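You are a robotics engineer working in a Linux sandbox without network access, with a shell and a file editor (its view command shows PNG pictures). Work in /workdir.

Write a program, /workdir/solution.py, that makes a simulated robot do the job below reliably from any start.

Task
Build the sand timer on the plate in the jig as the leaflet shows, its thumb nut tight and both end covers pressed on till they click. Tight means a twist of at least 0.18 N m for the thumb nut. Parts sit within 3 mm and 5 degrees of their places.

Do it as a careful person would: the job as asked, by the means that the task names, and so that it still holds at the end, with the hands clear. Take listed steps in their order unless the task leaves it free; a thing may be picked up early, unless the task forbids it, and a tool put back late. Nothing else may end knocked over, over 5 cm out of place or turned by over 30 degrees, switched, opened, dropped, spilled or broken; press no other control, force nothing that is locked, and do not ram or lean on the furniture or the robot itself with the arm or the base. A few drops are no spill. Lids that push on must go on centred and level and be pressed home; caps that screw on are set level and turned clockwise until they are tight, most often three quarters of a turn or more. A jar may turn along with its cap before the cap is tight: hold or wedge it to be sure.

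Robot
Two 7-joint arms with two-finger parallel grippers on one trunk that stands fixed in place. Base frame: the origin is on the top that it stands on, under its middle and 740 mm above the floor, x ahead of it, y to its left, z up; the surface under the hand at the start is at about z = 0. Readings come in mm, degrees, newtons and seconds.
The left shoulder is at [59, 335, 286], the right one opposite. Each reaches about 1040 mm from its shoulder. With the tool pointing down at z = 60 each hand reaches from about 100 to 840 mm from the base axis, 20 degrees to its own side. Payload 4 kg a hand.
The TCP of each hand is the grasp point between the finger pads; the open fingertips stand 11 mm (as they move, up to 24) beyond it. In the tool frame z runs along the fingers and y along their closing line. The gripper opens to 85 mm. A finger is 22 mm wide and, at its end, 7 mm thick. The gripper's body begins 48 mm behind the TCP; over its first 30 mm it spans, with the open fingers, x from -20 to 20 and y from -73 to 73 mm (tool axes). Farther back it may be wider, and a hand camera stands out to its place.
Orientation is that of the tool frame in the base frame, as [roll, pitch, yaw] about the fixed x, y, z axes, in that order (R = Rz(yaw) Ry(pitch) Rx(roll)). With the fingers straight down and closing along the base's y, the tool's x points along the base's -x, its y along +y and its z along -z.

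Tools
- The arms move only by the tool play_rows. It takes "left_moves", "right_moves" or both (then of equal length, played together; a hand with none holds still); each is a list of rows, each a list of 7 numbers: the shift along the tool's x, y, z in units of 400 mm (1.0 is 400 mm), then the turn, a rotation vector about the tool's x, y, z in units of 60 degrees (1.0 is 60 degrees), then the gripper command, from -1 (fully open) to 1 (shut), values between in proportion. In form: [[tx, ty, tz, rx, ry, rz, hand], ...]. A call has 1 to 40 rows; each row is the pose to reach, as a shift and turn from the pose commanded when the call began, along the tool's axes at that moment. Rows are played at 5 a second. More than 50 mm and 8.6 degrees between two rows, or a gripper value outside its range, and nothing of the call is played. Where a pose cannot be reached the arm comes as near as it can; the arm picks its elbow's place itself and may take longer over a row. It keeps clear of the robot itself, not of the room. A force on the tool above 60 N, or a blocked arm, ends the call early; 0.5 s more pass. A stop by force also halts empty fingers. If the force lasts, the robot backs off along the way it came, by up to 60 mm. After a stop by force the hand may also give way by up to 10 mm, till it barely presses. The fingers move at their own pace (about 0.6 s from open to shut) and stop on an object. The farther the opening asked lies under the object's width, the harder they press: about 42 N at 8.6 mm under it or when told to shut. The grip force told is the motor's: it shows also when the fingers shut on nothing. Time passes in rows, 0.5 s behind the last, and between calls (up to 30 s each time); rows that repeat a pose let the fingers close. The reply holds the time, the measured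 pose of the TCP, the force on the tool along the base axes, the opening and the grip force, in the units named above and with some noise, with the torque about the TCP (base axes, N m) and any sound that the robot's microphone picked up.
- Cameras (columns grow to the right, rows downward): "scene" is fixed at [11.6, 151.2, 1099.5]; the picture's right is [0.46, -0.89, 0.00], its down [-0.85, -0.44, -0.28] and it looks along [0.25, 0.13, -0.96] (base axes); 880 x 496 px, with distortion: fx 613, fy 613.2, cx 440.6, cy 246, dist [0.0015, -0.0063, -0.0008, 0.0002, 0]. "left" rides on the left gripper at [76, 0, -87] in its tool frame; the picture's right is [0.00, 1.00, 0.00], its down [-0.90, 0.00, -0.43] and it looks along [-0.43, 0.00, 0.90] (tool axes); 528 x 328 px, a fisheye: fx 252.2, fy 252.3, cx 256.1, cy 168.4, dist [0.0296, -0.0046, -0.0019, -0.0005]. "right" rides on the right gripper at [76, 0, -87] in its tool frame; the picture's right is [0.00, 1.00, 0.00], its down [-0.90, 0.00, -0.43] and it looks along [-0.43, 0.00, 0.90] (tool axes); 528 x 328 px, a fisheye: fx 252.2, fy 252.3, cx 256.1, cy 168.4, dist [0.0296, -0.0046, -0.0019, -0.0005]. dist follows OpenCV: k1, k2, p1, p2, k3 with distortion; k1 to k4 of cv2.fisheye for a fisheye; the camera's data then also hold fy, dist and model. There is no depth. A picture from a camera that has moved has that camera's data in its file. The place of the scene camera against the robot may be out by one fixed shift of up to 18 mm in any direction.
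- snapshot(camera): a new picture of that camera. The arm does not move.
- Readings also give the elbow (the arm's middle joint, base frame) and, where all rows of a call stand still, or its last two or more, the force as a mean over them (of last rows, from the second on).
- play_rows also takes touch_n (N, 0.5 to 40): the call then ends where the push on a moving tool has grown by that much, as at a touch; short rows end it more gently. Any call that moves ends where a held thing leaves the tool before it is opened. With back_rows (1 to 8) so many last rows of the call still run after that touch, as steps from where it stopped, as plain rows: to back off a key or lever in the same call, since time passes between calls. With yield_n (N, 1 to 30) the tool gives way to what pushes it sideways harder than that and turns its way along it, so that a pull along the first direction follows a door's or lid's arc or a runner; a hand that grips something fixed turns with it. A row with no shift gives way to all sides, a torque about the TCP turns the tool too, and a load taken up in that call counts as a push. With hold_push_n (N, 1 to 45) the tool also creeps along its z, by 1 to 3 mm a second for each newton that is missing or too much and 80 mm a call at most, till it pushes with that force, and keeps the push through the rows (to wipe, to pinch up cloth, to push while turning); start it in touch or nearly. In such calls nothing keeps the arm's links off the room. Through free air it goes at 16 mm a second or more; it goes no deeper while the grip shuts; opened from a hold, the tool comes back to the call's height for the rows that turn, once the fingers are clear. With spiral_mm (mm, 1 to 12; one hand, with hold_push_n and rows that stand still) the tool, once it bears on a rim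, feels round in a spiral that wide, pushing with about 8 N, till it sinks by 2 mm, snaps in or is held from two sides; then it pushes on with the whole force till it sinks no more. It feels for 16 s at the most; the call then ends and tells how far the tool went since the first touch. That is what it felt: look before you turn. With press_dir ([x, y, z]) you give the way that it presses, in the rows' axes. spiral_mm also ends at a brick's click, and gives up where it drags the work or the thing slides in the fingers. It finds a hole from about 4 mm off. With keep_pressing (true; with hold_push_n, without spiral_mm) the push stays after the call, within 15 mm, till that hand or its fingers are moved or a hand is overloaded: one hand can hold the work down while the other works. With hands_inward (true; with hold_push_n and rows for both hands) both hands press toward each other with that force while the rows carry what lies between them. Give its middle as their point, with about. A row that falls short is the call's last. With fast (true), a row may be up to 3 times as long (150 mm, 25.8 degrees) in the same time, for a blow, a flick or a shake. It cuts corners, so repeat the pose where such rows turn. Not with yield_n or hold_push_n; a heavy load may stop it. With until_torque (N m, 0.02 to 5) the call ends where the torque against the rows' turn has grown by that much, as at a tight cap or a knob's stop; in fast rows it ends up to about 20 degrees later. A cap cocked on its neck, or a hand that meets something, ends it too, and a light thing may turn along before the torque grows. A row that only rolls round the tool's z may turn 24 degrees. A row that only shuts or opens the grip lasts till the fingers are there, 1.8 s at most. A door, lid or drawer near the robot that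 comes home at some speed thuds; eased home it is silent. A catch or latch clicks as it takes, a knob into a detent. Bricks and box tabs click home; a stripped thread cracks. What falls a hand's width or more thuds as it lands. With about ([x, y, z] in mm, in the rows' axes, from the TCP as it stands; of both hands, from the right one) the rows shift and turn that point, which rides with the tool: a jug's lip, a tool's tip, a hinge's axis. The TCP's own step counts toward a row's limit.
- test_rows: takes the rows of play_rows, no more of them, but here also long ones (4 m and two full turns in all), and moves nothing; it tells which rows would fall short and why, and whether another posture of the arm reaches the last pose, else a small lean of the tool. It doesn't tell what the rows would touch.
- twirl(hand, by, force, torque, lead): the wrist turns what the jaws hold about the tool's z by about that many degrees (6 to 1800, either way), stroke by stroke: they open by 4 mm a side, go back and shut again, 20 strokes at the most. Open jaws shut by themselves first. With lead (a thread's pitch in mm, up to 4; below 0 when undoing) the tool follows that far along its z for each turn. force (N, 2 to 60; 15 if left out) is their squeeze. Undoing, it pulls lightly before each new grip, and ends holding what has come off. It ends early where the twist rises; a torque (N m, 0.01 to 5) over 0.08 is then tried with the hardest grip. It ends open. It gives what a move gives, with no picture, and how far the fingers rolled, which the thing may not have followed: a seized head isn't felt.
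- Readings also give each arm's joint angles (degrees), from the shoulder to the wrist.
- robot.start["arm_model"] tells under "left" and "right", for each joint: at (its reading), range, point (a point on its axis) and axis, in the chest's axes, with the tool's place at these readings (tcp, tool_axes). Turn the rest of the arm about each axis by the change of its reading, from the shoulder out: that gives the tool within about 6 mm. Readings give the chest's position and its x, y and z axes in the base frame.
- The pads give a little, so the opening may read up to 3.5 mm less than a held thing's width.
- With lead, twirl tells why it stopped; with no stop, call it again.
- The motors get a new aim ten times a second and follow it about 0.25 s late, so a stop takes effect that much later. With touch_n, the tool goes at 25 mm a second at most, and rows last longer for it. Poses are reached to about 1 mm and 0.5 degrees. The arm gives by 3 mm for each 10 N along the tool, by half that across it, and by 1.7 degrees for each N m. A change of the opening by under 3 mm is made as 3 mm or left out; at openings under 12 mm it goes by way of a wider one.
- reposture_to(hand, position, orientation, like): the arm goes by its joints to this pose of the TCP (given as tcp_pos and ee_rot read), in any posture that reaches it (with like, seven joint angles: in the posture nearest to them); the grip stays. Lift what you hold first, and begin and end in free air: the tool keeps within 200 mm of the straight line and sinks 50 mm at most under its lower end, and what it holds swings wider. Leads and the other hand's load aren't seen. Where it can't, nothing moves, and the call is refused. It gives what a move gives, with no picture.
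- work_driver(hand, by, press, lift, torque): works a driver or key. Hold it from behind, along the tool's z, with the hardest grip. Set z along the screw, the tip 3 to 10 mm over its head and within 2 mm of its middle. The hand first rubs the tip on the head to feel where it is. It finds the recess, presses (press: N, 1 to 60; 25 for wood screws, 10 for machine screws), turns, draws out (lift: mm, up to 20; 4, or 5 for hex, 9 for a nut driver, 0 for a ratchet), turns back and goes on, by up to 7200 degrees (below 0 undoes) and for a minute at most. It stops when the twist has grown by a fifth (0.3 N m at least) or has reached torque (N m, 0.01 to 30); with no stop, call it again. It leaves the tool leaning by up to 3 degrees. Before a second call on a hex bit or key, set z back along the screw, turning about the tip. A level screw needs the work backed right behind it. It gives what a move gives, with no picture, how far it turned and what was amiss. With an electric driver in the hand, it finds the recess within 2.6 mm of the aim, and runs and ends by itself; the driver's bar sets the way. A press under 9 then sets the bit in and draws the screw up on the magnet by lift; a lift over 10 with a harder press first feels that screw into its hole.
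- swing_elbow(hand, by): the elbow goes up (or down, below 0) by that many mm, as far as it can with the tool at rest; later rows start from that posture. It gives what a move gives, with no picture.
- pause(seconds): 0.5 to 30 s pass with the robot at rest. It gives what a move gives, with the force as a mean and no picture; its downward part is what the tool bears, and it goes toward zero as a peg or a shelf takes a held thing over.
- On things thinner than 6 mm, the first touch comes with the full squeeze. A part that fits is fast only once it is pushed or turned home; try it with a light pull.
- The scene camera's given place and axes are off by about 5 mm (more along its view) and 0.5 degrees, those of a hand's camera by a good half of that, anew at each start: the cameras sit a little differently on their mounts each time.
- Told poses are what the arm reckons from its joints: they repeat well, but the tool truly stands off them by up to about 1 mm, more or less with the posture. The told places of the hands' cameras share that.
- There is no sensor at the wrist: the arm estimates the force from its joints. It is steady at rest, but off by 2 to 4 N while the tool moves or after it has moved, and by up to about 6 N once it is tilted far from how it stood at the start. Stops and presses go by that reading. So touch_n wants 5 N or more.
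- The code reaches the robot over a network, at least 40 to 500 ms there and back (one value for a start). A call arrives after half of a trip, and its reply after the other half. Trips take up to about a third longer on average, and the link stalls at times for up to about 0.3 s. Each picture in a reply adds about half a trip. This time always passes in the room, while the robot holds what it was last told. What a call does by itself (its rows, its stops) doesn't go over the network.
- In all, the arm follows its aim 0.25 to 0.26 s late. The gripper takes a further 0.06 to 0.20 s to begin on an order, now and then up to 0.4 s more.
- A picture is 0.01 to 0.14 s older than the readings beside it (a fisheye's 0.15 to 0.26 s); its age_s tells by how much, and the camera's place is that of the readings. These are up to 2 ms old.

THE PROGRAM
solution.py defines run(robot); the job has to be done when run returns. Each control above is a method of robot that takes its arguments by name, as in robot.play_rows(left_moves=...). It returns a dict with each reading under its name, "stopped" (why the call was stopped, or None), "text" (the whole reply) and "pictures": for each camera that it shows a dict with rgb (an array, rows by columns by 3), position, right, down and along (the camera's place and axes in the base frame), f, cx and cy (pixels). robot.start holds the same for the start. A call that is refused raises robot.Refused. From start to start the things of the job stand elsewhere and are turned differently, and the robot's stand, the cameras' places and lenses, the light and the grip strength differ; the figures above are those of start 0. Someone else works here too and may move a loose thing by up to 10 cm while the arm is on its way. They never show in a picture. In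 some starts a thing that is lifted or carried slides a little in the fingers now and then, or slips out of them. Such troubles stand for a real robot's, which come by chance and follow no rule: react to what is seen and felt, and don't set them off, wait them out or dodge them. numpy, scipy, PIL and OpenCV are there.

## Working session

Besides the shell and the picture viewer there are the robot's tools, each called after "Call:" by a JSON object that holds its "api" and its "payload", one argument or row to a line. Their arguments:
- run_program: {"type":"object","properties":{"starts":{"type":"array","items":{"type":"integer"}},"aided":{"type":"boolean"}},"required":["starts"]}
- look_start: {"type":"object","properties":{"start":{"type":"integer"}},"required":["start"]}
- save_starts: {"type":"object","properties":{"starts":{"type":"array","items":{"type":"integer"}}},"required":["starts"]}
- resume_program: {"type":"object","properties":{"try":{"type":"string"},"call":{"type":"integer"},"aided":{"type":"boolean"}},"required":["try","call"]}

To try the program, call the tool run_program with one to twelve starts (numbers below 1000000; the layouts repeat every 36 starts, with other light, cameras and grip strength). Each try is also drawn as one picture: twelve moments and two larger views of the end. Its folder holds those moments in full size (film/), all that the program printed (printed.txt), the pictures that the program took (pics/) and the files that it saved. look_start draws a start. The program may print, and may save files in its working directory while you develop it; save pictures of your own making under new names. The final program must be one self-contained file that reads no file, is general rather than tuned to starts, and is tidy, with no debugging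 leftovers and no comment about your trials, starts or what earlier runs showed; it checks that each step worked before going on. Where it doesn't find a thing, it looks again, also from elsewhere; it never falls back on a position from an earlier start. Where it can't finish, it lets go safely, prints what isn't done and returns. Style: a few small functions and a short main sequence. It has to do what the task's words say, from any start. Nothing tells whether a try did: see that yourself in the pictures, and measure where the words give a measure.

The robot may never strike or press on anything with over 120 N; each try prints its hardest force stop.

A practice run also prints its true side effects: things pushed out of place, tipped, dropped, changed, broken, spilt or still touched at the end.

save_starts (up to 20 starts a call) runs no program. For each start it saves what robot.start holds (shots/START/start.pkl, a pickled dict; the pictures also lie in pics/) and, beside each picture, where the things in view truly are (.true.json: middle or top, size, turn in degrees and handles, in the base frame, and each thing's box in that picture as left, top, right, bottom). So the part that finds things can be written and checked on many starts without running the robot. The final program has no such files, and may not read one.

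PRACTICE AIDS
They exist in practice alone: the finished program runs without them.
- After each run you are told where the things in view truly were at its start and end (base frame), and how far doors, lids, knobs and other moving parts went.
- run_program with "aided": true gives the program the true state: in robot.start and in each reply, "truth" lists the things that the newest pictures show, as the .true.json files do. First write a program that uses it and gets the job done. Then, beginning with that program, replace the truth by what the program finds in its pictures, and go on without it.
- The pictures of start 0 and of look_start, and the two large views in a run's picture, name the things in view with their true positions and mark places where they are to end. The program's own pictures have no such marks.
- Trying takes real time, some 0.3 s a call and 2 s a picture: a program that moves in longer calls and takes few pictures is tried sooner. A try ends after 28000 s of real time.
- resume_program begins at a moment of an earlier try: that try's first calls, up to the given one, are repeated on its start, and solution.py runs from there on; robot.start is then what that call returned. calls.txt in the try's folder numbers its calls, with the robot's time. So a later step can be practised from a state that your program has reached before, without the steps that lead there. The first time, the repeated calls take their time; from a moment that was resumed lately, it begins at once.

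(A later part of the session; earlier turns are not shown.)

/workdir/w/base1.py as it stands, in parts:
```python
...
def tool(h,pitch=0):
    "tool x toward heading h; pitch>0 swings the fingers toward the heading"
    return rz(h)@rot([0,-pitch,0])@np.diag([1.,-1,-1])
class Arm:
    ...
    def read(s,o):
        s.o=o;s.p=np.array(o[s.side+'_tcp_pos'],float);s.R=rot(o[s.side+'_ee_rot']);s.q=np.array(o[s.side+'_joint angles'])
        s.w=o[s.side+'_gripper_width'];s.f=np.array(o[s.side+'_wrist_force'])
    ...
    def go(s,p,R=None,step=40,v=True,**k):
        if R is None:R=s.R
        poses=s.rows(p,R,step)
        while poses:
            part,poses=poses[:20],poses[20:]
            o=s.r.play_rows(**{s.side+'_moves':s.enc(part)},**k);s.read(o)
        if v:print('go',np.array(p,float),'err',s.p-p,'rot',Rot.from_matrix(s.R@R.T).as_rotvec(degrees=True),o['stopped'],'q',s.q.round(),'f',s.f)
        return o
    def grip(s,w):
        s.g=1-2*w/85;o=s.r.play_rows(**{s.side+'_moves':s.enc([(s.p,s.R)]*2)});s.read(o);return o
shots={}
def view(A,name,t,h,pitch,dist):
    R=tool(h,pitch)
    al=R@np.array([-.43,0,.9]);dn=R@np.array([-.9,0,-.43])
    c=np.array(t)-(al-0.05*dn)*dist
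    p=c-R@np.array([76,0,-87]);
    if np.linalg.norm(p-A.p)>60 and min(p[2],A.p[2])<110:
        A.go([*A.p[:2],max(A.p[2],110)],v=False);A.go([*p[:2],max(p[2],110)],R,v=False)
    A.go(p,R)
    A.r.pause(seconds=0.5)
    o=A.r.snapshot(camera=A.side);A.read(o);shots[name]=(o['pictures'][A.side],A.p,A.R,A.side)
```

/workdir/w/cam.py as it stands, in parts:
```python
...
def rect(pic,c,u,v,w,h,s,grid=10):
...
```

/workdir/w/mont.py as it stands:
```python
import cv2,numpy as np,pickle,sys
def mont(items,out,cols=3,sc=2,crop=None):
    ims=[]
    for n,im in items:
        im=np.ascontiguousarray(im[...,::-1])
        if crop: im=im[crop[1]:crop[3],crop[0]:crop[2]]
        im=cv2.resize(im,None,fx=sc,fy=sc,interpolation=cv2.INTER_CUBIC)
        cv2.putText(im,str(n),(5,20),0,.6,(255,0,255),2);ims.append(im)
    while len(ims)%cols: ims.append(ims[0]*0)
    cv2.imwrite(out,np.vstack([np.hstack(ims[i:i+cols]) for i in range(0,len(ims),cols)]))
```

```bash
cd /workdir; cut -c1-900 runs/006_start0/printed.txt | head -c 12000
```

```text
go [ 300. -500.  350.] err [ 0.8  0.2 -0.2] rot [-0.07  0.27  0.3 ] None q [ 11.  -4.  43. 102.   3.  82.   2.] f [ 1.2  0.9 -1.1]
go [370. 210. 250.] err [0.1 0.7 0.8] rot [0.1 0.  0.1] None q [ 16.   7.  -6. 110.   1.  63. -22.] f [-1.5  2.6  1. ]
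{'stopped': None, 'text': 'left hand would fall short: row 2 (row 2: joint 4 at its end (1 is at the shoulder); short by 118.0 mm and 0.0 degrees; no clear posture reaches the last pose from here)', 'left hand would fall short': 'row 2 (row 2: joint 4 at its end (1 is at the shoulder); short by 118.0 mm and 0.0 degrees; no clear posture reaches the last pose from here)', 'pictures': {}}
{'stopped': None, 'text': 'every row is in reach', 'every row is in reach': '', 'pictures': {}}
{'stopped': None, 'text': "left hand would fall short: row 2 (row 2: the arm would meet the robot's body; short by 38.0 mm and 0.0 degrees; no clear posture reaches the last pose from here)", 'left hand would fall short': "row 2 (row 2: the arm would meet the robot's body; short by 38.0 mm and 0.0 degrees; no clear posture reaches the last pose from here)", 'pictures': {}}
go [336.26 210.    86.85] err [ 1.24 -0.2  12.35] rot [ 0.19  0.3  -0.13] None q [ -18.   50.  -86.  145.   86.   67. -127.] f [-0.8  2.1  3.5]
Traceback (most recent call last):
  File "solution.py", line 58, in run
    for i,(h,pi,d) in enumerate([(0,20,170),(-90,20,200),(90,20,200),(0,-20,190),(-120,0,200),(60,-10,200)]): view(L,f'jig{i}',J,h,pi,d)
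                                                                                                              ~~~~^^^^^^^^^^^^^^^^^^^^^^
  File "solution.py", line 49, in view
    o=A.r.snapshot(camera=A.side);A.read(o);shots[name]=(o['pictures'][A.side],A.p,A.R,A.side)
                                  ~~~~~~^^^
  File "solution.py", line 14, in read
    s.o=o;s.p=np.array(o[s.side+'_tcp_pos'],float);s.R=rot(o[s.side+'_ee_rot']);s.q=np.array(o[s.side+'_joint angles'])
                       ~^^^^^^^^^^^^^^^^^^^
KeyError: 'left_tcp_pos'
```

```bash
cd /workdir; sed -i 's/o=A.r.snapshot(camera=A.side);A.read(o);/o=A.r.snapshot(camera=A.side);/; s/    A.r.pause(seconds=0.5)/    A.read(A.r.pause(seconds=0.5))/' w/base1.py
python3 - <<'E'
s=open('w/base1.py').read()
s=s.replace("    if np.linalg.norm(p-A.p)>60","    dw=np.linalg.norm(p-309.5*R[:,2]-[*A.sh,286])\n    if not 275<dw<725: print('skip',name,dw);return\n    if np.linalg.norm(p-A.p)>60")
open('w/base1.py','w').write(s)
E
cat w/base1.py > solution.py; cat >> solution.py <<'E'
def run(robot):
    L=Arm(robot,'left');Rr=Arm(robot,'right')
    Rr.go([300,-500,350],tool(-30))
    L.go([370,210,250],tool(0))
    J=[370,210,25]
    for i,(h,pi,d) in enumerate([(0,0,190),(-100,10,200),(70,10,200),(0,-20,190),(-140,0,200),(110,0,200),(-90,-20,200)]): view(L,f'jig{i}',J,h,pi,d)
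    b=np.array([295,568,15.])
    for i,(h,pi,d) in enumerate([(-34,20,190),(146,20,190),(56,0,230),(146,-25,190),(-34,-25,190)]): view(L,f'board{i}',b,h,pi,d)
    u=np.array([np.cos(np.radians(-124)),np.sin(np.radians(-124)),0])
    view(L,'bend0',b-u*120+[0,0,15],56,-10,140);view(L,'bend1',b-u*120+[0,0,15],146,-30,140)
    L.go([300,600,350],tool(30))
    for i,(h,pi,d) in enumerate([(72,20,125),(-18,-30,130),(150,-30,130)]): view(Rr,f'cover{i}',[451,-125,10],h,pi,d)
    for i,(h,pi,d) in enumerate([(108,20,180),(-72,20,180),(108,-20,180)]): view(Rr,f'glass{i}',[440,-49,9],h,pi,d)
    for i,(h,pi,d) in enumerate([(0,10,180),(90,-10,180)]): view(Rr,f'rest{i}',[235,0,9],h,pi,d)
    for i,(h,pi,d) in enumerate([(45,20,125),(45,-15,125)]): view(Rr,f'nut{i}',[165,250,9],h,pi,d)
    for i,(h,pi,d) in enumerate([(80,20,130),(0,0,140),(170,-15,140)]): view(Rr,f'stand{i}',[235,310,15],h,pi,d)
    for i,(h,pi,d) in enumerate([(0,20,170),(90,20,170),(170,20,170),(-40,10,190)]): view(Rr,f'rjig{i}',J,h,pi,d)
    pickle.dump(shots,open('shots.pkl','wb'))
    Rr.go([*Rr.p[:2],120]);Rr.go([400,-260,120],tool(0));Rr.go([400,-260,45],tool(0))
    for k in range(3): Rr.go([400,-260,45],tool(0))
    for w in (85,65,52,40,26,18,8,0):
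        Rr.grip(w);Rr.go([400,-260,30],tool(0))
        o=Rr.go([400,-260,5],tool(0),step=3,touch_n=6)
        Rr.read(robot.pause(seconds=0.6));print('W',w,Rr.w,Rr.p,Rr.f)
        Rr.go([400,-260,35],tool(0),v=False)
    print(o['text'][:200],'...',[k for k in o])
E
```

```text
(no output)
```

Call:
{"api": "run_program", "payload": {
  "starts": [0]
}}

```text
start 0: the program ran to its end; ended at 273 s after 176 calls; force stops 0; side effects: none; picture: runs/007_start0/film.png
truly, at the start (base frame, mm): spacer disc middle [235.0, 358.0, 16.0], turned -90.0 degrees; brass washer middle [235.0, 292.0, 15.0], turned -90.0 degrees; scale board middle [295.0, 568.0, 25.0], turned -124.0 degrees; sand glass middle [440.0, -49.0, 9.0], turned -162.0 degrees; thumb nut middle [165.0, 250.0, 6.0], turned 176.0 degrees; end cover middle [187.0, 172.0, 9.0], turned 116.0 degrees; end cover middle [451.0, -125.0, 9.0], turned 162.0 degrees; wall plate middle [370.0, 210.0, 34.0], turned -90.0 degrees; leaflet middle [611.0, 284.0, 133.0], turned -98.0 degrees
truly, at the end (base frame, mm): spacer disc middle [235.0, 358.0, 16.0], turned -90.0 degrees; brass washer middle [235.0, 292.0, 15.0], turned -90.0 degrees; scale board middle [295.0, 568.0, 25.0], turned -124.0 degrees; sand glass middle [440.0, -49.0, 9.0], turned -162.0 degrees; thumb nut middle [165.0, 250.0, 6.0], turned 176.0 degrees; end cover middle [187.0, 172.0, 9.0], turned 116.0 degrees; end cover middle [451.0, -125.0, 9.0], turned 162.0 degrees; felt pad pack middle [665.0, -370.0, 20.0], turned -99.0 degrees; felt pad pack middle [740.0, -385.0, 20.0], turned -86.0 degrees
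 [ 400. -260.   30.] err [0.  0.6 0.6] rot [ 0.  -0.2  0.1] None q [-20.  44. -45. 124.  57.  36. -67.] f [ 1.1 -0.8  0.2]
go [ 400. -260.    5.] err [ 0.2  1.  19.2] rot [-0.2  0.2  0.1] stopped in row 4 (right hand): the force on the tool changed by as much as was asked; the commanded pose now lies on the row's line, as far along as the tool got q [-19.  45. -44. 124.  58.  36. -68.] f [ 0.8 -1.6  0.5]
W 26 26.4 [ 400.4 -259.    24.2] [ 0.9 -1.4  0. ]
go [ 400. -260.   30.] err [0.2 1.1 0.1] rot [-0.2  0.2  0.1] None q [-20.  44. -45. 124.  57.  36. -67.] f [ 0.2 -0.4 -0.2]
go [ 400. -260.    5.] err [ 0.9  0.3 19.5] rot [-0.2  0.2  0.1] stopped in row 4 (right hand): the force on the tool changed by as much as was asked; the commanded pose now lies on the row's line, as far along as the tool got q [-19.  45. -44. 124.  58.  36. -68.] f [ 0.4 -0.1  0.3]
W 18 18.0 [ 401.  -259.7   24.5] [ 0.4  0.  -0.2]
go [ 400. -260.   30.] err [ 0.2  0.2 -0.3] rot [-0.2  0.1  0.1] None q [-19.  44. -44. 124.  56.  36. -67.] f [ 0.3  1.2 -0.1]
go [ 400. -260.    5.] err [ 0.  -0.6 19.8] rot [-0.2  0.1  0. ] stopped in row 4 (right hand): the force on the tool changed by as much as was asked; the commanded pose now lies on the row's line, as far along as the tool got q [-19.  44. -43. 124.  57.  35. -67.] f [ 0.2 -0.1  0.9]
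W 8 8.4 [ 400.2 -260.5   24.8] [0.4 0.2 0.3]
go [ 400. -260.   30.] err [-0.2  0.   0.3] rot [ 0.2  0.3 -0.5] None q [-20.  44. -44. 124.  56.  36. -66.] f [ 1.6  0.3 -0.6]
go [ 400. -260.    5.] err [ 0.1 -0.7 19.3] rot [ 0.1  0.2 -0.5] stopped in row 4 (right hand): the force on the tool changed by as much as was asked; the commanded pose now lies on the row's line, as far along as the tool got q [-19.  44. -43. 124.  57.  34. -67.] f [1.8 0.2 1.2]
W 0 0.0 [ 399.8 -259.7   24.4] [ 2.3 -0.2  1.1]
clock: 271.1
left_tcp_pos: [300.4, 600.1, 350.0]
left_ee_rot: [-179.8, 0.1, 30.0]
left_wrist_force: [0.3, -0.4, 0.1]
left_ft_torque: [0.4, 0.04, -0.19]
left_gripper_width: 85.2
left_gripper_force: 0.0 ... ['stopped', 'text', 'clock', 'left_tcp_pos', 'left_ee_rot', 'left_wrist_force', 'left_ft_torque', 'left_gripper_width', 'left_gripper_force', 'left_joint angles', 'left_elbow', 'right_tcp_pos', 'right_ee_rot', 'right_wrist_force', 'right_ft_torque', 'right_gripper_width', 'right_gripper_force', 'right_joint angles', 'right_elbow', "right joints allow a turn about the tool's z of", 'chest position', 'chest axes', 'stopped in row 4 (right hand)', 'pictures']
```

```bash
cd /workdir; sed 's/stopped in row.*tool got/TOUCH/' runs/007_start0/printed.txt | grep -v '^go.*30\.\] ' | cut -c1-150 | head -62
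```

```text
go [ 300. -500.  350.] err [ 0.8  0.2 -0.2] rot [-0.07  0.27  0.3 ] None q [ 11.  -4.  43. 102.   3.  82.   2.] f [ 1.2  0.9 -1.1]
go [370. 210. 250.] err [0.1 0.7 0.8] rot [0.1 0.  0.1] None q [ 16.   7.  -6. 110.   1.  63. -22.] f [-1.5  2.6  1. ]
go [367.15 210.   113.09] err [ 0.05 -0.1  -0.19] rot [-0.   0.1  0.2] None q [ 17.  21.  -5. 124.   3.  35. -25.] f [-0.7  0.5  1.8]
go [372.76 225.67 121.  ] err [ 0.24 -0.57  0.3 ] rot [-0.17 -0.37 -0.43] None q [-23.  26. -42. 124.  12.  36.  75.] f [-0.8  0.7 -0.3]
go [364.56 195.05 121.  ] err [-0.86 -0.45 -0.6 ] rot [ 0.12 -0.25 -0.04] None q [  52.   22.   25.  123.    2.   38. -100.] f [2.7 1.  0.7]
go [397.45 210.   108.75] err [ 0.15 -0.1  -0.35] rot [-0.   0.3  0.2] None q [ 13.  36.  -3. 101.  -4.  63. -14.] f [ 0.7 -1.5  1.2]
go [369.23 209.36 122.3 ] err [-0.43 -0.46  0.3 ] rot [-0.21  0.09  0.  ] None q [-10.  26. -41. 122.  25.  41.  93.] f [ 0.3  0.3 -1.8]
go [369.66 210.94 122.3 ] err [-0.86 -0.64  0.6 ] rot [0.09 0.03 0.2 ] None q [  41.   20.   26.  124.  -14.   38. -116.] f [-0.8  0.9 -0.1]
go [370.   175.78 116.09] err [-0.2  -0.38  0.21] rot [-0.3   0.28 -0.1 ] None q [ 25.  31. -20. 111.  29.  58.  26.] f [0.  1.  0.3]
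go [267.8  586.34  96.8 ] err [ 0.1  -0.54  0.5 ] rot [ 0.1  -0.19  0.07] None q [-86.  28. -22. 125. -18.  34. 116.] f [-3.3  0.4  2.4]
go [322.2  549.66  96.8 ] err [ 0.1   0.04 -0.8 ] rot [ 0.  -0.   0.1] None q [ 23.  59.  83. 118. -45.  61. -66.] f [-0.3 -0.7  3.1]
go [302.02 578.4  139.94] err [0.08 0.3  0.06] rot [-0.03  0.14 -0.2 ] None q [ -3.  27.  58. 120. -31.  49.  24.] f [ 1.8 -0.5 -0.3]
go [266.28 587.37  96.04] err [ 0.42  0.23 -0.04] rot [ 0.06  0.08 -0.  ] None q [-31.  42.  63. 126. -62.  71. -12.] f [-0.4  0.9  1.5]
go [323.72 548.63  96.04] err [-0.62  0.07  0.06] rot [0.04 0.22 0.14] None q [  3.  36.  35. 115.   4.  46.  60.] f [-0.4  0.   1.3]
go [354.01 655.49  75.21] err [-0.21 -0.49  0.59] rot [-0.03  0.14 -0.12] None q [-22.  47.  45.  97. -34.  63.  24.] f [0.5 0.4 2.4]
go [360.56 668.53  77.43] err [-0.16 -0.23  0.07] rot [-0.24 -0.2   0.15] None q [-37.  50.  50. 105. -67.  76. -26.] f [-2.   0.9  1.7]
go [300. 600. 350.] err [0.4 0.1 0.5] rot [ 0.22  0.01 -0.2 ] None q [-8.  8. 47. 92. -6. 82. 26.] f [ 0.7 -0.2 -0.4]
go [ 439.93 -159.08   26.95] err [0.17 0.68 0.15] rot [ 0.15  0.15 -0.13] None q [  7.  38.  -6. 124. -62.  16. 120.] f [ 1.2 -0.8  0.5]
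go [ 445.22 -123.12   51.38] err [-0.42 -0.48 -0.38] rot [-0.42 -0.18  0.2 ] None q [ 41.  60.  46.  84. -48.  87.  -0.] f [ 1.3 -0.7 -1.3]
go [ 456.26 -128.04   51.38] err [ 0.44  0.44 -0.58] rot [-0.45  0.26 -0.  ] None q [ 71.  44.  35. 119.  21.  16.  85.] f [ 0.2  0.2 -0.7]
go [450.28 -80.64  80.82] err [-0.28 -0.66  0.78] rot [ 0.34 -0.09  0.03] None q [ 15.  38.  -5. 105. -27.  40. 110.] f [ 1.2 -0.5 -1.1]
go [429.72 -17.36  80.82] err [ 0.38 -0.24 -0.62] rot [-0.15  0.15  0.33] None q [ 86.  66.  74.  88. -45.  73. -82.] f [ 0.2  0.2 -1.3]
go [433.61 -29.33  85.41] err [-0.51 -0.47 -0.31] rot [ 0.29  0.09 -0.1 ] None q [68. 47. 32. 89. -6. 58. 68.] f [ 1.9 -0.1  0.7]
go [214.71   0.    85.51] err [ 0.39  0.1  -0.81] rot [-0.39  0.2   0.13] None q [114.  38.  60. 124. -41.  37. -28.] f [1.6 0.  0.4]
go [235.     7.1   87.84] err [-0.5  -0.3  -0.04] rot [0.2  0.1  0.08] None q [ 87.  36.  32. 109. -17.  50.  43.] f [ 2.4  0.7 -1.1]
go [139.66 224.66  25.95] err [-0.16  0.54 -0.25] rot [ 0.01 -0.27  0.13] None q [106.  48.  26. 100. -14.  20. -32.] f [ 1.3 -0.2 -0.3]
go [151.12 236.12  43.44] err [-0.52  0.08  0.06] rot [0.28 0.13 0.12] None q [ 81.  60.  10.  60. -16.  75. -23.] f [ 0.1 -0.3 -0.3]
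go [228.82 274.94  36.94] err [ 1.08  0.56 -0.04] rot [ 0.18 -0.13 -0.13] None q [73. 49. -1. 90. -5. 21. 11.] f [ 1.7 -0.1 -1.6]
go [212.9  310.    57.01] err [-0.4   0.5  -0.31] rot [ 0.1  0.2 -0.1] None q [ 86.  62.  26.  52. -25.  70. -64.] f [ 0.5  0.8 -2.3]
go [245.31 308.18  61.3 ] err [ 0.29 -0.48 -0.3 ] rot [-0.   0.  -0.1] None q [83. 62.  5. 51. 11. 67. 85.] f [ 2.2 -0.2  0. ]
go [336.26 210.    86.85] err [-0.06  0.3   0.15] rot [-0.28  0.1  -0.2 ] None q [  53.   55.  -38.   77.   57.   65. -107.] f [ 1.  -0.5 -0.9]
go [370.   176.26  86.85] err [0.6  0.24 0.35] rot [ 0.2  -0.28 -0.  ] None q [ 18.  62. -66.  91.  65.  49. -10.] f [ 1.6 -0.1 -0.7]
go [403.22 204.14  86.85] err [-0.52 -0.34 -0.35] rot [0.05 0.3  0.4 ] None q [ 33.  80. -80.  40.  56.  94.  98.] f [1.2 0.8 0. ]
go [356.13 221.64 111.25] err [ 0.17 -0.34 -0.45] rot [ 0.01 -0.14 -0.08] None q [  53.   60.  -36.   55.   41.   79. -125.] f [ 2.  -0.4 -0.6]
go [356.5 221.3 120. ] err [-0.2 -0.4 -0.2] rot [ 0.06  0.08 -0.  ] None q [  53.   59.  -36.   54.   40.   80. -124.] f [ 1.1  0.2 -1.3]
go [ 400. -260.  120.] err [1.4 0.6 0.8] rot [-0.2  0.  -0.1] None q [-31.  37. -62. 119.  43.  51. -56.] f [ 0.7  0.  -1.5]
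go [ 400. -260.   45.] err [-0.2  1.   0.6] rot [0.1 0.1 0.2] None q [-23.  44. -51. 123.  56.  40. -66.] f [1.9 0.  1.3]
go [ 400. -260.   45.] err [-0.1  0.3 -0.4] rot [0.1 0.  0.2] None q [-23.  44. -50. 124.  56.  40. -67.] f [1.6 0.1 0.1]
go [ 400. -260.   45.] err [-0.3 -1.2 -0.4] rot [ 0.1 -0.  -0.3] None q [-23.  44. -50. 124.  56.  40. -67.] f [ 1.6  0.3 -0.4]
go [ 400. -260.   45.] err [-0.1  0.1  0.7] rot [0.1 0.  0.2] None q [-23.  44. -50. 124.  56.  40. -66.] f [ 1.4  0.4 -0.4]
go [ 400. -260.    5.] err [ 0.2 -0.3  6.3] rot [ 0.   0.2 -0.3] TOUCH q [-19.  47. -44. 124.  62.  35. -72.] f [1.  0.7 2.3]
W 85 85.2 [ 400.2 -260.3   11.3] [1.1 0.6 2.1]
go [ 400. -260.    5.] err [ 0.6  0.9 12.9] rot [ 0.  -0.1  0.1] TOUCH q [-19.  46. -44. 124.  61.  35. -70.] f [ 1.9 -0.4 -0.4]
W 65 65.2 [ 400.6 -259.1   17.9] [ 1.7  0.  -0.8]
go [ 400. -260.    5.] err [ 0.2 -0.4 15.9] rot [ 0.  -0.1  0.1] TOUCH q [-19.  46. -44. 124.  60.  35. -69.] f [ 1.  -0.8  1. ]
W 52 52.4 [ 400.2 -260.4   20.9] [ 1.  -0.6  0.8]
go [ 400. -260.    5.] err [ 0.4  0.5 17.6] rot [ 0.  -0.1  0.1] TOUCH q [-19.  45. -44. 124.  59.  35. -69.] f [ 2.5 -0.1  0.6]
W 40 40.4 [ 400.4 -259.5   22.6] [2.5 0.1 0.2]
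go [ 400. -260.    5.] err [ 0.2  1.  19.2] rot [-0.2  0.2  0.1] TOUCH q [-19.  45. -44. 124.  58.  36. -68.] f [ 0.8 -1.6  0.5]
W 26 26.4 [ 400.4 -259.    24.2] [ 0.9 -1.4  0. ]
go [ 400. -260.    5.] err [ 0.9  0.3 19.5] rot [-0.2  0.2  0.1] TOUCH q [-19.  45. -44. 124.  58.  36. -68.] f [ 0.4 -0.1  0.3]
W 18 18.0 [ 401.  -259.7   24.5] [ 0.4  0.  -0.2]
go [ 400. -260.    5.] err [ 0.  -0.6 19.8] rot [-0.2  0.1  0. ] TOUCH q [-19.  44. -43. 124.  57.  35. -67.] f [ 0.2 -0.1  0.9]
W 8 8.4 [ 400.2 -260.5   24.8] [0.4 0.2 0.3]
go [ 400. -260.    5.] err [ 0.1 -0.7 19.3] rot [ 0.1  0.2 -0.5] TOUCH q [-19.  44. -43. 124.  57.  34. -67.] f [1.8 0.2 1.2]
W 0 0.0 [ 399.8 -259.7   24.4] [ 2.3 -0.2  1.1]
clock: 271.1
left_tcp_pos: [300.4, 600.1, 350.0]
left_ee_rot: [-179.8, 0.1, 30.0]
left_wrist_force: [0.3, -0.4, 0.1]
left_ft_torque: [0.4, 0.04, -0.19]
left_gripper_width: 85.2
```

```bash
cd /workdir; python3 -c "
import sys;sys.path.insert(0,'w')
from mont import *;from cam import *
S=pickle.load(open('runs/007_start0/shots.pkl','rb'))
it=[]
a=np.radians(-124);u=np.array([np.cos(a),np.sin(a),0]);v=np.array([-u[1],u[0],0]);b=np.array([295,568,0.]);Z=np.array([0,0,1.])
it.append(('board z10',rect(S['board0'][0],b+10*Z,u,v,320,70,5)))
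it.append(('board z38',rect(S['board0'][0],b+38*Z,u,v,320,70,5)))
it.append(('board side z25',rect(S['board4'][0],b+25*Z+26*v,u,-Z,320,70,5)))
it.append(('jig side z25',rect(S['jig3'][0],[370+38,210,25],[0,1,0],-Z,320,70,5)))
a=np.radians(-162);u=np.array([np.cos(a),np.sin(a),0]);v=np.array([-u[1],u[0],0])
it.append(('glass',rect(S['glass0'][0],[440,-49,9],u,v,320,40,5)))
it.append(('rest z4',rect(S['rest0'][0],[235,10,4],[0,1,0],[1,0,0],320,70,5)))
mont(it,'w/a.png',1,1)
mont([(n,S[n][0]['rgb']) for n in ['cover1','cover2','nut0','nut1','stand0','stand1','stand2','bend1']],'w/b.png',4,2,(140,40,390,250))
"
```

```text
(no output)
```

View /workdir/w/a.png

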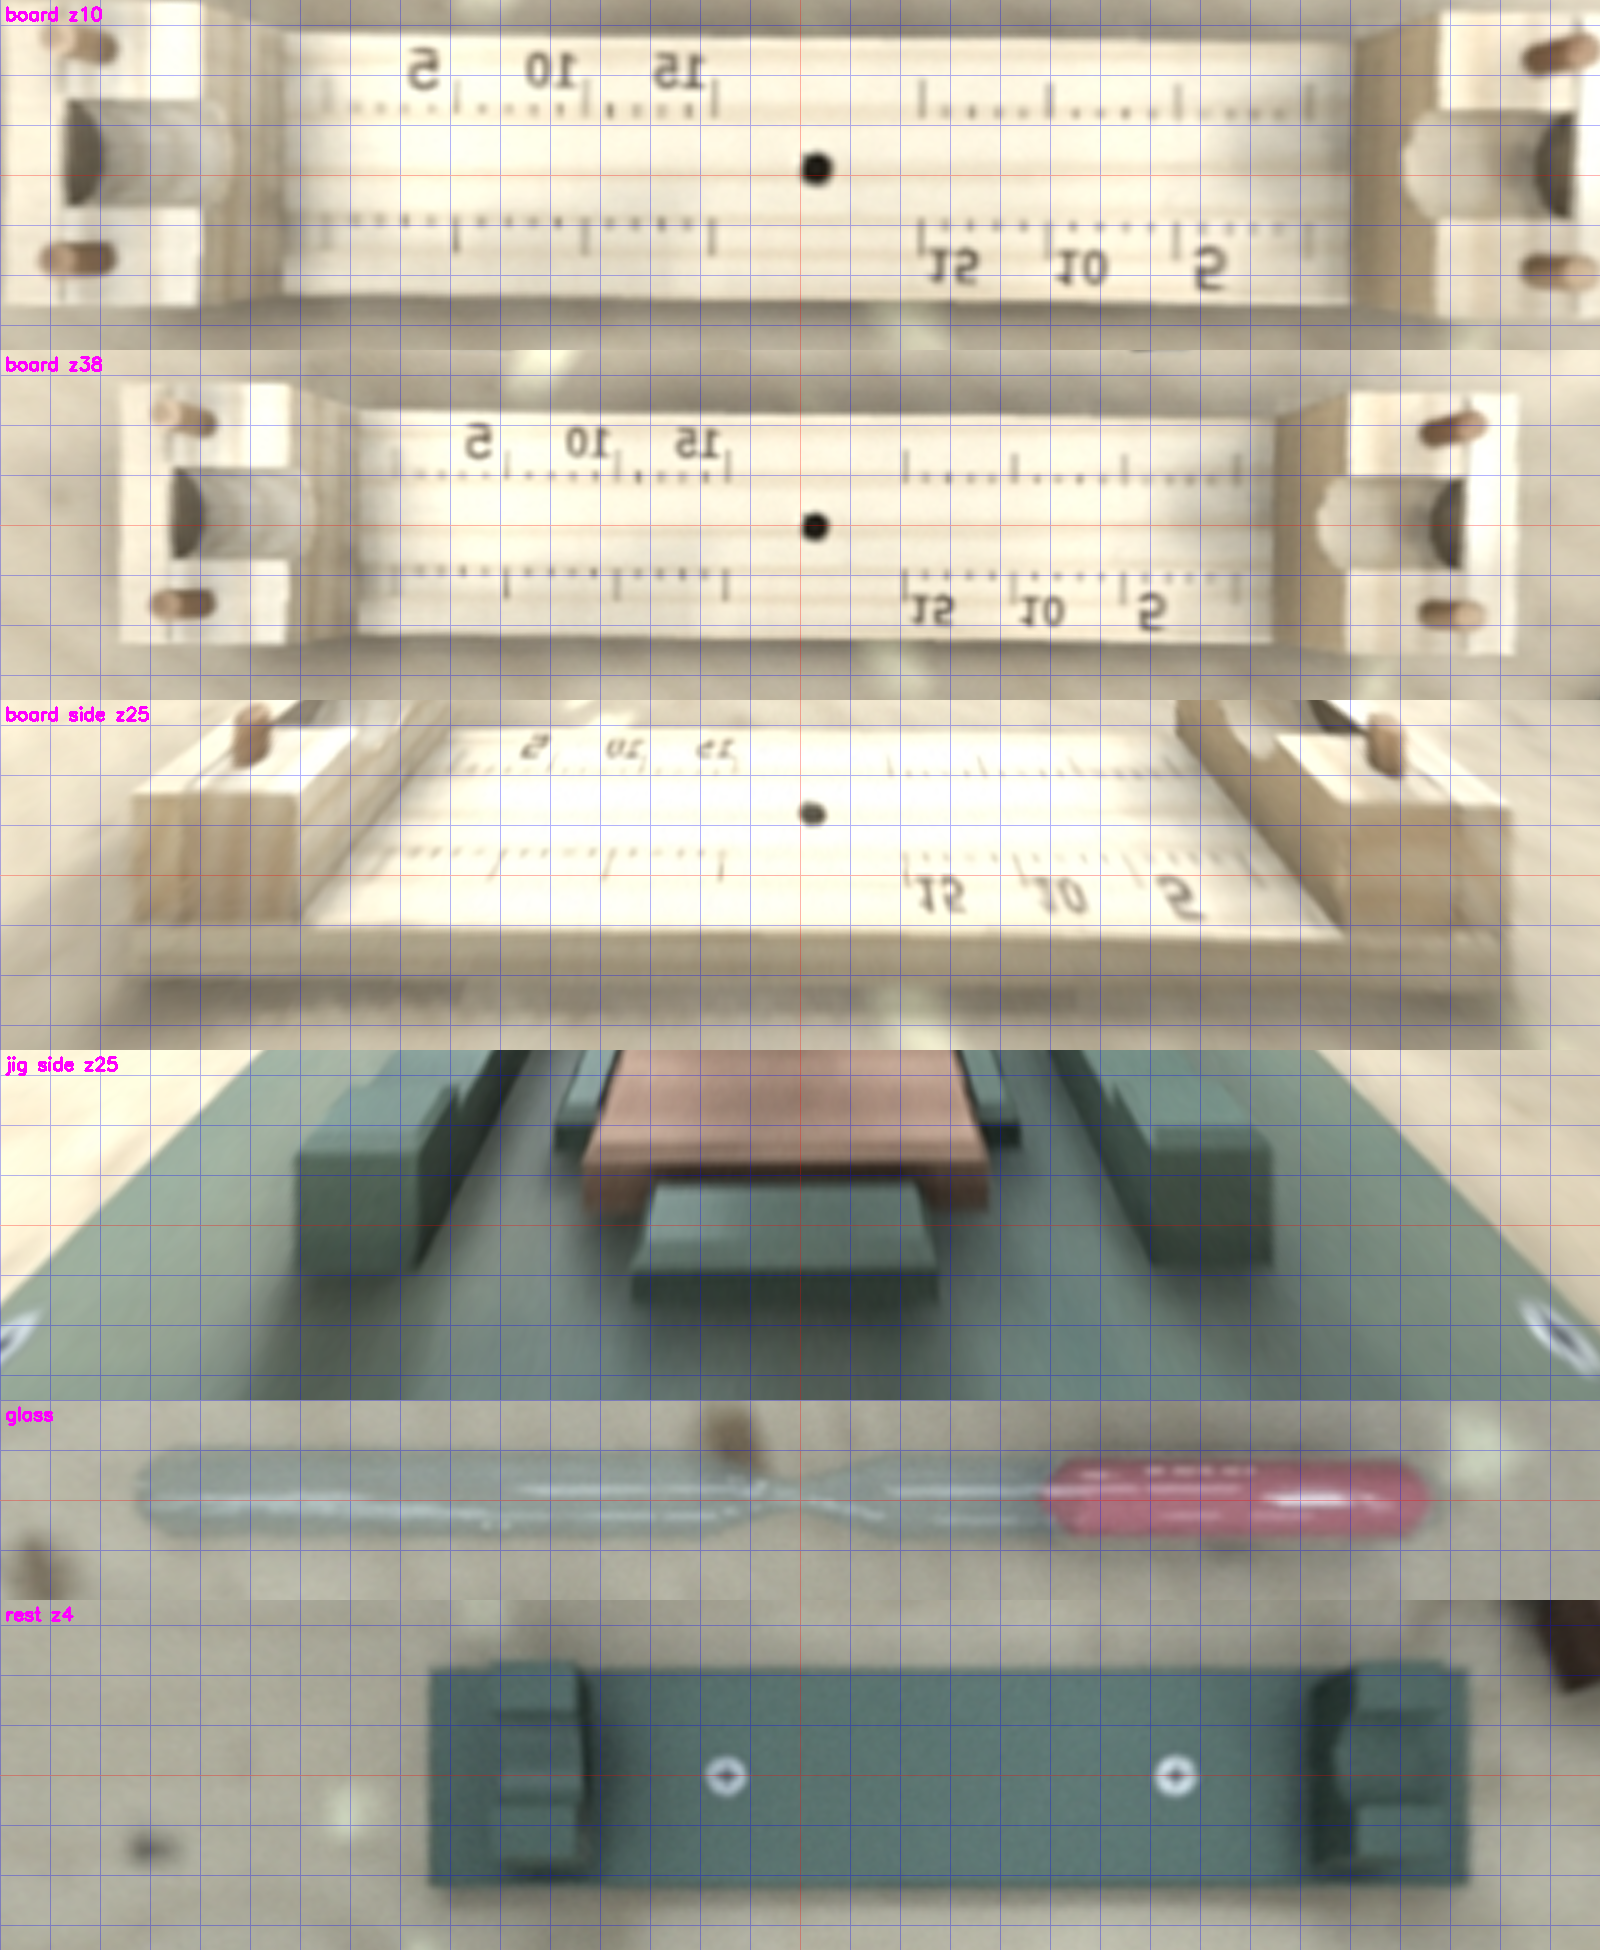

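View /workdir/w/b.png

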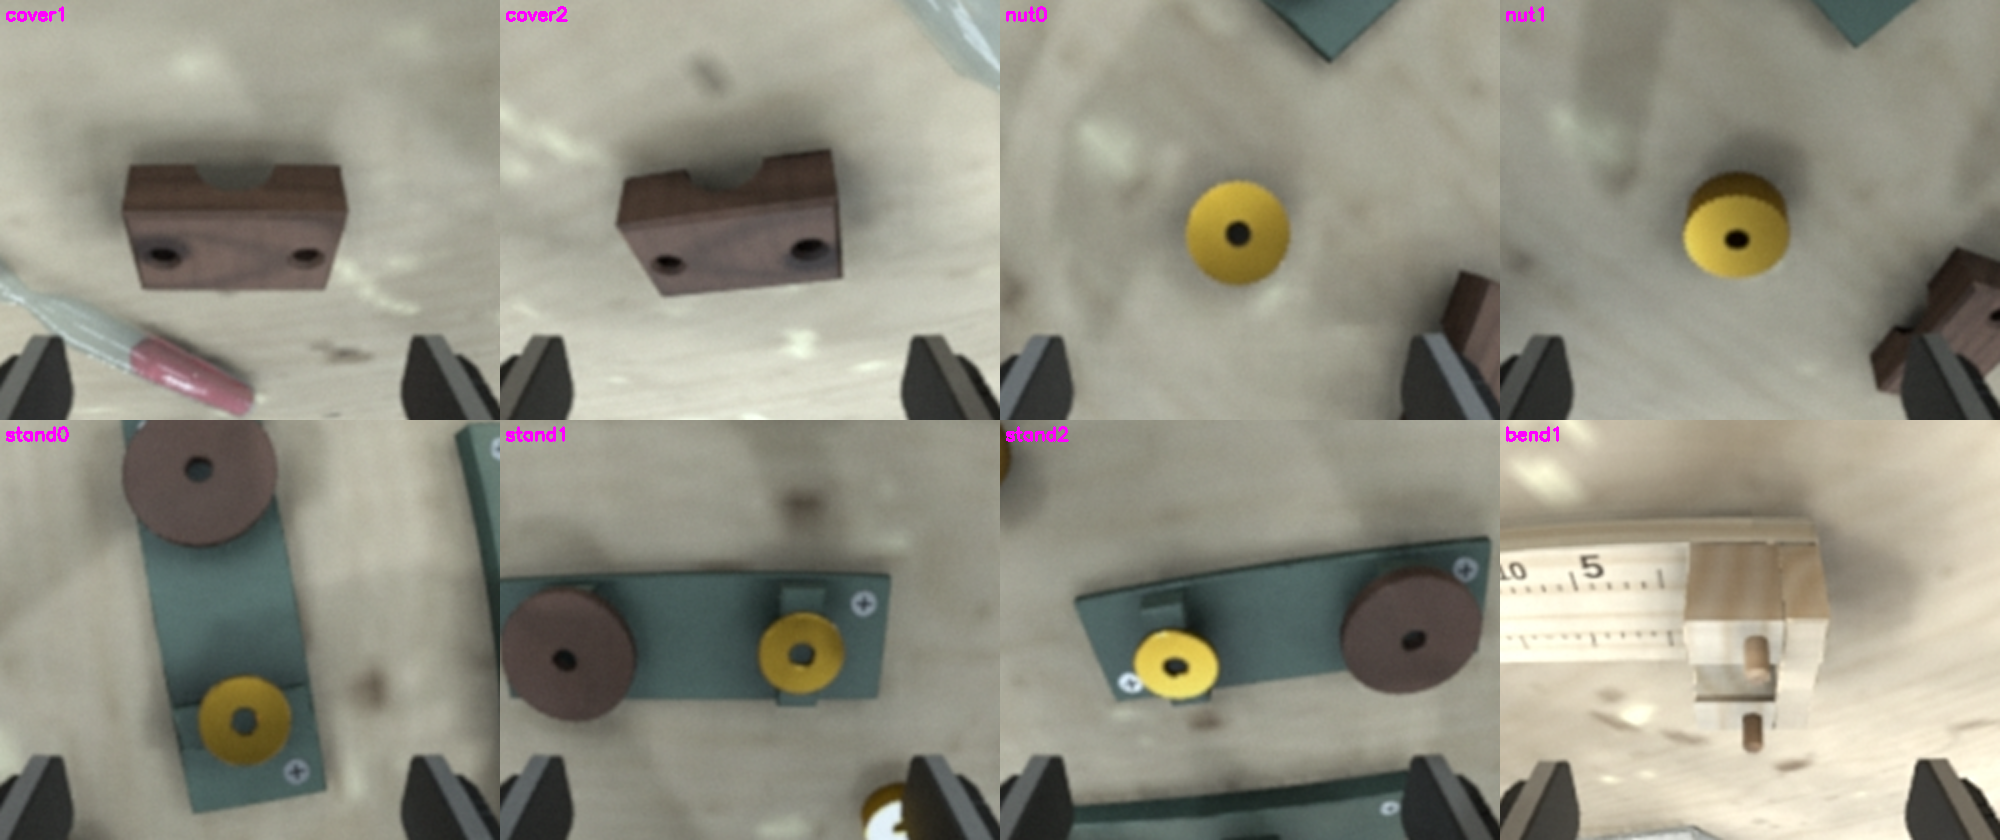

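```bash
cd /workdir; cat > w/fitdims.py <<'E'
import sys;sys.path.insert(0,'w')
import numpy as np,cv2,pickle
from scipy.spatial.transform import Rotation as Rot
from mont import mont
np.set_printoptions(precision=2,suppress=True,linewidth=150)
def pose(p=(0,0,0),r=(0,0,0)):
    T=np.eye(4);T[:3,:3]=Rot.from_rotvec(r,degrees=True).as_matrix();T[:3,3]=p;return T
def ap(T,P): return P@T[:3,:3].T+T[:3,3]
def proj(pic,C,P):
    q=ap(np.linalg.inv(C),P)
    r=np.hypot(q[...,0],q[...,1])+1e-9;th=np.arctan2(r,q[...,2]);k=pic['dist'];t2=th*th
    d=th*(1+t2*(k[0]+t2*(k[1]+t2*(k[2]+t2*k[3]))))/r
    return np.stack([pic['cx']+pic['f']*d*q[...,0],pic['cy']+pic['fy']*d*q[...,1]],-1)
def prism(poly,z0,z1,ns,vert=True):
    poly=np.array(poly,float);e=np.roll(poly,-1,0)-poly;L=np.linalg.norm(e,axis=1);t=e/L[:,None];n=np.c_[t[:,1],-t[:,0]]
    pl=np.r_[np.c_[n,0*L,-(n*poly).sum(1)],[[0,0,1,-z1],[0,0,-1,z0]]]
    E=[]
    for i in range(len(poly)):
        for s in (np.arange(ns[i%len(ns)])+.5)/ns[i%len(ns)]:
            for z in {0:[z1]}.get(z1-z0,[z0,z1]):E.append([*(poly[i]+s*e[i]),z,*t[i],0])
        if vert:
            for s in(.25,.5,.75):E.append([*poly[i],z0+s*(z1-z0),0,0,1])
    return pl,np.array(E)
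def box(x0,x1,y0,y1,z0,z1,ns=(8,8)):
    x0,x1=sorted([x0,x1]);y0,y1=sorted([y0,y1]);return prism([(x0,y0),(x1,y0),(x1,y1),(x0,y1)],z0,z1,ns)
def cyl(x,y,r,z0,z1,n=16):
    a=np.arange(n)*2*np.pi/n;r=r/np.cos(np.pi/n);return prism(np.c_[x+r*np.cos(a),y+r*np.sin(a)],z0,z1,[1],False)
def hidden(P,eye,pls):
    h=np.zeros(len(P),bool)
    for pl in pls:
        a=P@pl[:,:3].T+pl[:,3]+.05;b=(eye-P)@pl[:,:3].T
        with np.errstate(all='ignore'): t=-a/b
        lo=np.where(b<0,t,0).max(1);hi=np.where(b>0,t,1).min(1)
        h|=(lo<hi)
    return h
FING=[box(-12,12,s*42,s*58,-30,12)[0] for s in(1,-1)]+[box(-20,20,-75,75,-80,-25)[0]]
def search(img,uv,n,span):
    t=np.arange(-span-1,span+1.01,.5);g=(uv[:,None]+t[None,:,None]*n[:,None]).astype(np.float32)
    pr=cv2.remap(img,g[...,0],g[...,1],cv2.INTER_CUBIC)
    G=np.linalg.norm(pr[:,2:]-pr[:,:-2],axis=2);t=t[1:-1]
    pk=(G[:,1:-1]>=G[:,:-2])&(G[:,1:-1]>=G[:,2:])
    sc=np.where(pk,G[:,1:-1]*np.exp(-.5*(t[1:-1]/(.6*span))**2),0);i=sc.argmax(1)+1;r=np.arange(len(uv))
    a,b,c=G[r,i-1],G[r,i],G[r,i+1]
    return t[i]+.25*(a-c)/np.minimum(a-2*b+c,-1e-6),np.where(sc.max(1)>0,b,0)
def run(S,names,model,dims,T0,cam,free_cam,free_pose=(0,1,5),show=None,sig=3):
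    keys=list(dims);x=np.r_[np.zeros(6),cam,[dims[k] for k in keys]];x0=x.copy()
    prior=np.r_[[10 if i in free_pose else 1e-3 for i in range(6)],np.array([4,4,4,.5,.5,.5])*(1 if free_cam else 1e-3),np.full(len(keys),sig),np.tile([.3,.3,.3,.05,.05,.05],len(names))]
    x=np.r_[x,np.zeros(6*len(names))];x0=x.copy();nk=len(keys)
    def st(x):
        sol=model(dict(zip(keys,x[12:12+nk])));T=T0@pose(x[:3],x[3:6]);Cs=[]
        for j,n in enumerate(names):
            pic=S[n][0];C=np.eye(4);C[:3,:3]=np.array([pic['right'],pic['down'],pic['along']]).T;C[:3,3]=pic['position']
            d=x[12+nk+6*j:][:6];Cs.append(np.linalg.inv(T)@C@pose(x[6:9]+d[:3],x[9:12]+d[3:]))
        return sol,np.vstack([s[1] for s in sol]),Cs,T
    imgs=[cv2.GaussianBlur(S[n][0]['rgb'].astype(np.float32),(0,0),.6) for n in names]
    for span in (9,7,5,4,3,2,2,2,2):
        sol,E,Cs,T=st(x);V=[];N=[];D=[];W=[];U=[]
        for n,C,img in zip(names,Cs,imgs):
            pic=S[n][0];H=np.eye(4);H[:3,:3]=S[n][2];H[:3,3]=S[n][1];M=np.linalg.inv(H)@T
            uv=proj(pic,C,E[:,:3]);v=~hidden(E[:,:3],C[:3,3],[s[0] for s in sol])&~hidden(ap(M,E[:,:3]),ap(M,C[:3,3]),FING)&(uv>8).all(1)&(uv<[520,320]).all(1)&(np.hypot(*(uv-[256,168]).T)<250)
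            tn=proj(pic,C,E[:,:3]+.1*E[:,3:])-uv;nn=np.c_[-tn[:,1],tn[:,0]]/np.linalg.norm(tn,axis=1)[:,None]
            d,g=search(img,uv[v],nn[v],span);V.append(v);N.append(nn[v]);D.append(d);W.append(np.clip(g/25,0,1)**2);U.append(uv[v])
        def f(x):
            _,E,Cs,_=st(x);return np.concatenate([((proj(S[n][0],C,E[v,:3])-u)*nn).sum(1) for n,C,v,nn,u in zip(names,Cs,V,N,U)])
        J=np.array([f(x+.01*e)/.01 for e in np.eye(len(x))]).T;d=np.concatenate(D);w0=np.concatenate(W);dx=0*x
        for it in range(6):
            w=w0/(1+((d-J@dx)/(.2*span))**2)**2/.25
            dx=np.linalg.solve(J.T@(w[:,None]*J)+np.diag(prior**-2.),J.T@(w*d)-(x-x0)/prior**2)
        x=x+dx
    print(names[0],'pose',st(x)[3][:3,3],x[3:6],'cam',x[6:12],'med',np.median(abs(d[w0>.5])).round(2));print('  ',{k:round(float(v),2) for k,v in zip(keys,x[12:])})
    print('   view shifts',np.abs(x[12+nk:].reshape(-1,6)).max(0))
    out=[]
    for n,u,d,nn in zip(names,U,D,N):
        im=cv2.resize(S[n][0]['rgb'],None,fx=3,fy=3,interpolation=cv2.INTER_CUBIC)
        for p in u: cv2.circle(im,tuple(np.round((p+.5)*3-.5).astype(int).tolist()),1,(255,0,0),-1)
        out.append((n,im))
    return x[6:12],out
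if __name__=='__main__':
    S=pickle.load(open('runs/007_start0/shots.pkl','rb'))
    def jig(d):
        s=[box(-d['L'],d['L'],-d['W'],d['W'],0,12,(30,12)),box(-d['pl'],d['pl'],-d['pw'],d['pw'],12,d['ph'],(12,10)),cyl(0,0,3,24,d['st'],8)]
        for i in(1,-1):
            s+=[box(i*d['s0'],i*d['s1'],-d['sw'],d['sw'],12,d['sh'],(4,8)),cyl(i*d['hx'],0,d['hr'],24,24,12)]
            for j in(1,-1): s+=[cyl(i*d['sx'],j*d['sy'],d['sr'],12.2,12.2,12),box(i*d['s0'],i*d['s1'],j*d['li'],j*d['sw'],d['sh'],d['lh'],(4,2))]
        return s
    dj=dict(L=155,W=55,pl=45,pw=30,ph=23,st=56,s0=76,s1=100,sw=38,sh=30,hx=34,hr=4,sx=147,sy=47,sr=4,li=27,lh=36)
    cl,o1=run(S,[n for n in S if n.startswith('jig')],jig,dj,pose([370,210,0],[0,0,-90]),np.zeros(6),1,(0,1,2,5))
    cr,o2=run(S,[n for n in S if n.startswith('rjig')],jig,dj,pose([370,210,0],[0,0,-90]),np.zeros(6),1,(0,1,2,5))
    def board(d):
        s=[box(-140,140,-26,26,0,d['t'],(30,6)),cyl(0,0,d['hr'],d['t'],d['t'])]
        for i in(1,-1):
            s+=[box(i*d['b0'],i*140,-26,26,d['t'],d['h'],(5,8)),box(i*(d['b0']+.1),i*d['g1'],-d['gw'],d['gw'],d['h'],d['h']+.01,(5,4))]+[cyl(i*d['px'],j*d['py'],d['pr'],d['h'],d['ph'],12) for j in(1,-1)]
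        return s
    _,o3=run(S,[n for n in S if n.startswith('b')],board,dict(t=10,hr=3.3,b0=106,h=38,g1=129,gw=9.3,px=123,py=19,pr=3,ph=50),pose([295,568,0],[0,0,-124]),cl,0,(0,1,2,5))
    def cover(d): return [box(-d['a'],d['a'],-d['b'],d['b'],0,d['h'],(8,10))]+[cyl(0,j*d['py'],d['r'],d['h'],d['h'],12) for j in(1,-1)]
    _,o4=run(S,[n for n in S if n.startswith('cover')],cover,dict(a=17,b=26,h=17,py=19,r=4),pose([451,-125,0],[0,0,162]),cr,0)
    _,o5=run(S,[n for n in S if n.startswith('nut')],lambda d:[cyl(0,0,d['R'],0,d['h'],24),cyl(0,0,d['r'],d['h'],d['h'])],dict(R=13,h=11,r=3),pose([165,250,0]),cr,0,(0,1))
    def stand(d): return [box(d['x0'],d['x1'],-d['w'],d['w'],0,d['t'],(14,6)),box(-d['bw'],d['bw'],-d['bl'],d['bl'],d['t'],13,(3,6)),cyl(0,0,d['R'],13,d['h'],24),cyl(0,0,d['r'],d['h'],d['h']),cyl(-66,0,d['R2'],13,d['h2'],24),cyl(-66,0,d['r2'],d['h2'],d['h2'])]
    _,o6=run(S,[n for n in S if n.startswith('stand')],stand,dict(x0=-92,x1=26,w=20,t=4,bw=6,bl=18,R=12,h=16,r=3.5,R2=20,h2=19,r2=3.5),pose([235,292,0],[0,0,-90]),cr,0,(0,1,2,5))
    def rest(d): return [box(-d['L'],d['L'],-d['w'],d['w'],0,d['t'],(20,6))]+[box(i*d['a'],i*d['b'],-d['bw'],d['bw'],d['t'],d['h'],(3,6)) for i in(1,-1)]
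    _,o7=run(S,[n for n in S if n.startswith('rest')],rest,dict(L=104,w=22,t=4,a=72,b=88,bw=19,h=20),pose([235,40,0],[0,0,-90]),cr,0,(0,1,5))
    pickle.dump((cl,cr),open('w/cal0.pkl','wb'))
    mont([o1[3],o3[3],o6[2],o7[1]],'w/a.png',2,1,(300,100,1280,750))
E
time python3 w/fitdims.py
```

```text
jig0 pose [369.68 209.29   0.35] [ 0.  0. -0.] cam [-2.15 -1.16 -3.58 -0.09 -0.08  0.18] med 0.24
   {'L': 155.94, 'W': 55.44, 'pl': 45.32, 'pw': 30.28, 'ph': 23.75, 'st': 51.69, 's0': 75.88, 's1': 101.02, 'sw': 38.32, 'sh': 31.53, 'hx': 33.05, 'hr': 2.86, 'sx': 147.51, 'sy': 46.44, 'sr': 4.03, 'li': 26.81, 'lh': 37.25}
   view shifts [0.11 0.1  0.12 0.01 0.02 0.02]
rjig0 pose [370.62 211.5   -0.89] [ 0.    0.   -0.19] cam [-0.47 -0.08 -0.48 -0.08 -0.26  0.13] med 0.2
   {'L': 154.76, 'W': 55.04, 'pl': 45.16, 'pw': 30.22, 'ph': 23.28, 'st': 53.38, 's0': 75.43, 's1': 100.48, 'sw': 38.1, 'sh': 30.74, 'hx': 34.04, 'hr': 1.67, 'sx': 146.7, 'sy': 46.16, 'sr': 4.04, 'li': 26.56, 'lh': 36.68}
   view shifts [0.07 0.06 0.17 0.   0.04 0.01]
board0 pose [294.62 567.67   2.09] [ 0.   -0.    0.32] cam [-2.15 -1.16 -3.58 -0.09 -0.08  0.18] med 0.22
   {'t': 10.93, 'hr': 3.14, 'b0': 106.56, 'h': 38.46, 'g1': 129.52, 'gw': 9.35, 'px': 123.47, 'py': 18.1, 'pr': 2.78, 'ph': 48.18}
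   view shifts [0.39 0.59 0.69 0.04 0.05 0.03]
cover0 pose [ 451.16 -123.72   -0.  ] [-0.    0.   -0.45] cam [-0.47 -0.08 -0.48 -0.08 -0.26  0.13] med 0.14
   {'a': 17.06, 'b': 25.87, 'h': 15.03, 'py': 18.01, 'r': 3.04}
   view shifts [0.15 0.22 0.07 0.01 0.01 0.01]
nut0 pose [165.39 251.67  -0.  ] [-0. -0. -0.] cam [-0.47 -0.08 -0.48 -0.08 -0.26  0.13] med 0.13
   {'R': 12.7, 'h': 10.51, 'r': 2.99}
   view shifts [0.02 0.11 0.07 0.01 0.   0.  ]
stand0 pose [235.17 293.51   1.18] [-0.    0.   -0.08] cam [-0.47 -0.08 -0.48 -0.08 -0.26  0.13] med 0.2
   {'x0': -94.4, 'x1': 28.0, 'w': 20.49, 't': 0.0, 'bw': 6.08, 'bl': 18.75, 'R': 11.84, 'h': 13.99, 'r': 3.57, 'R2': 19.9, 'h2': 17.07, 'r2': 3.34}
   view shifts [0.15 0.17 0.14 0.01 0.02 0.03]
rest0 pose [235.17  43.27  -0.  ] [-0.    0.   -0.13] cam [-0.47 -0.08 -0.48 -0.08 -0.26  0.13] med 0.2
   {'L': 106.38, 'w': 22.14, 't': 3.51, 'a': 74.33, 'b': 91.25, 'bw': 20.08, 'h': 18.04}
   view shifts [0.09 0.15 0.11 0.02 0.01 0.  ]
real	0m13.855s
user	0m16.900s
sys	0m0.399s
```

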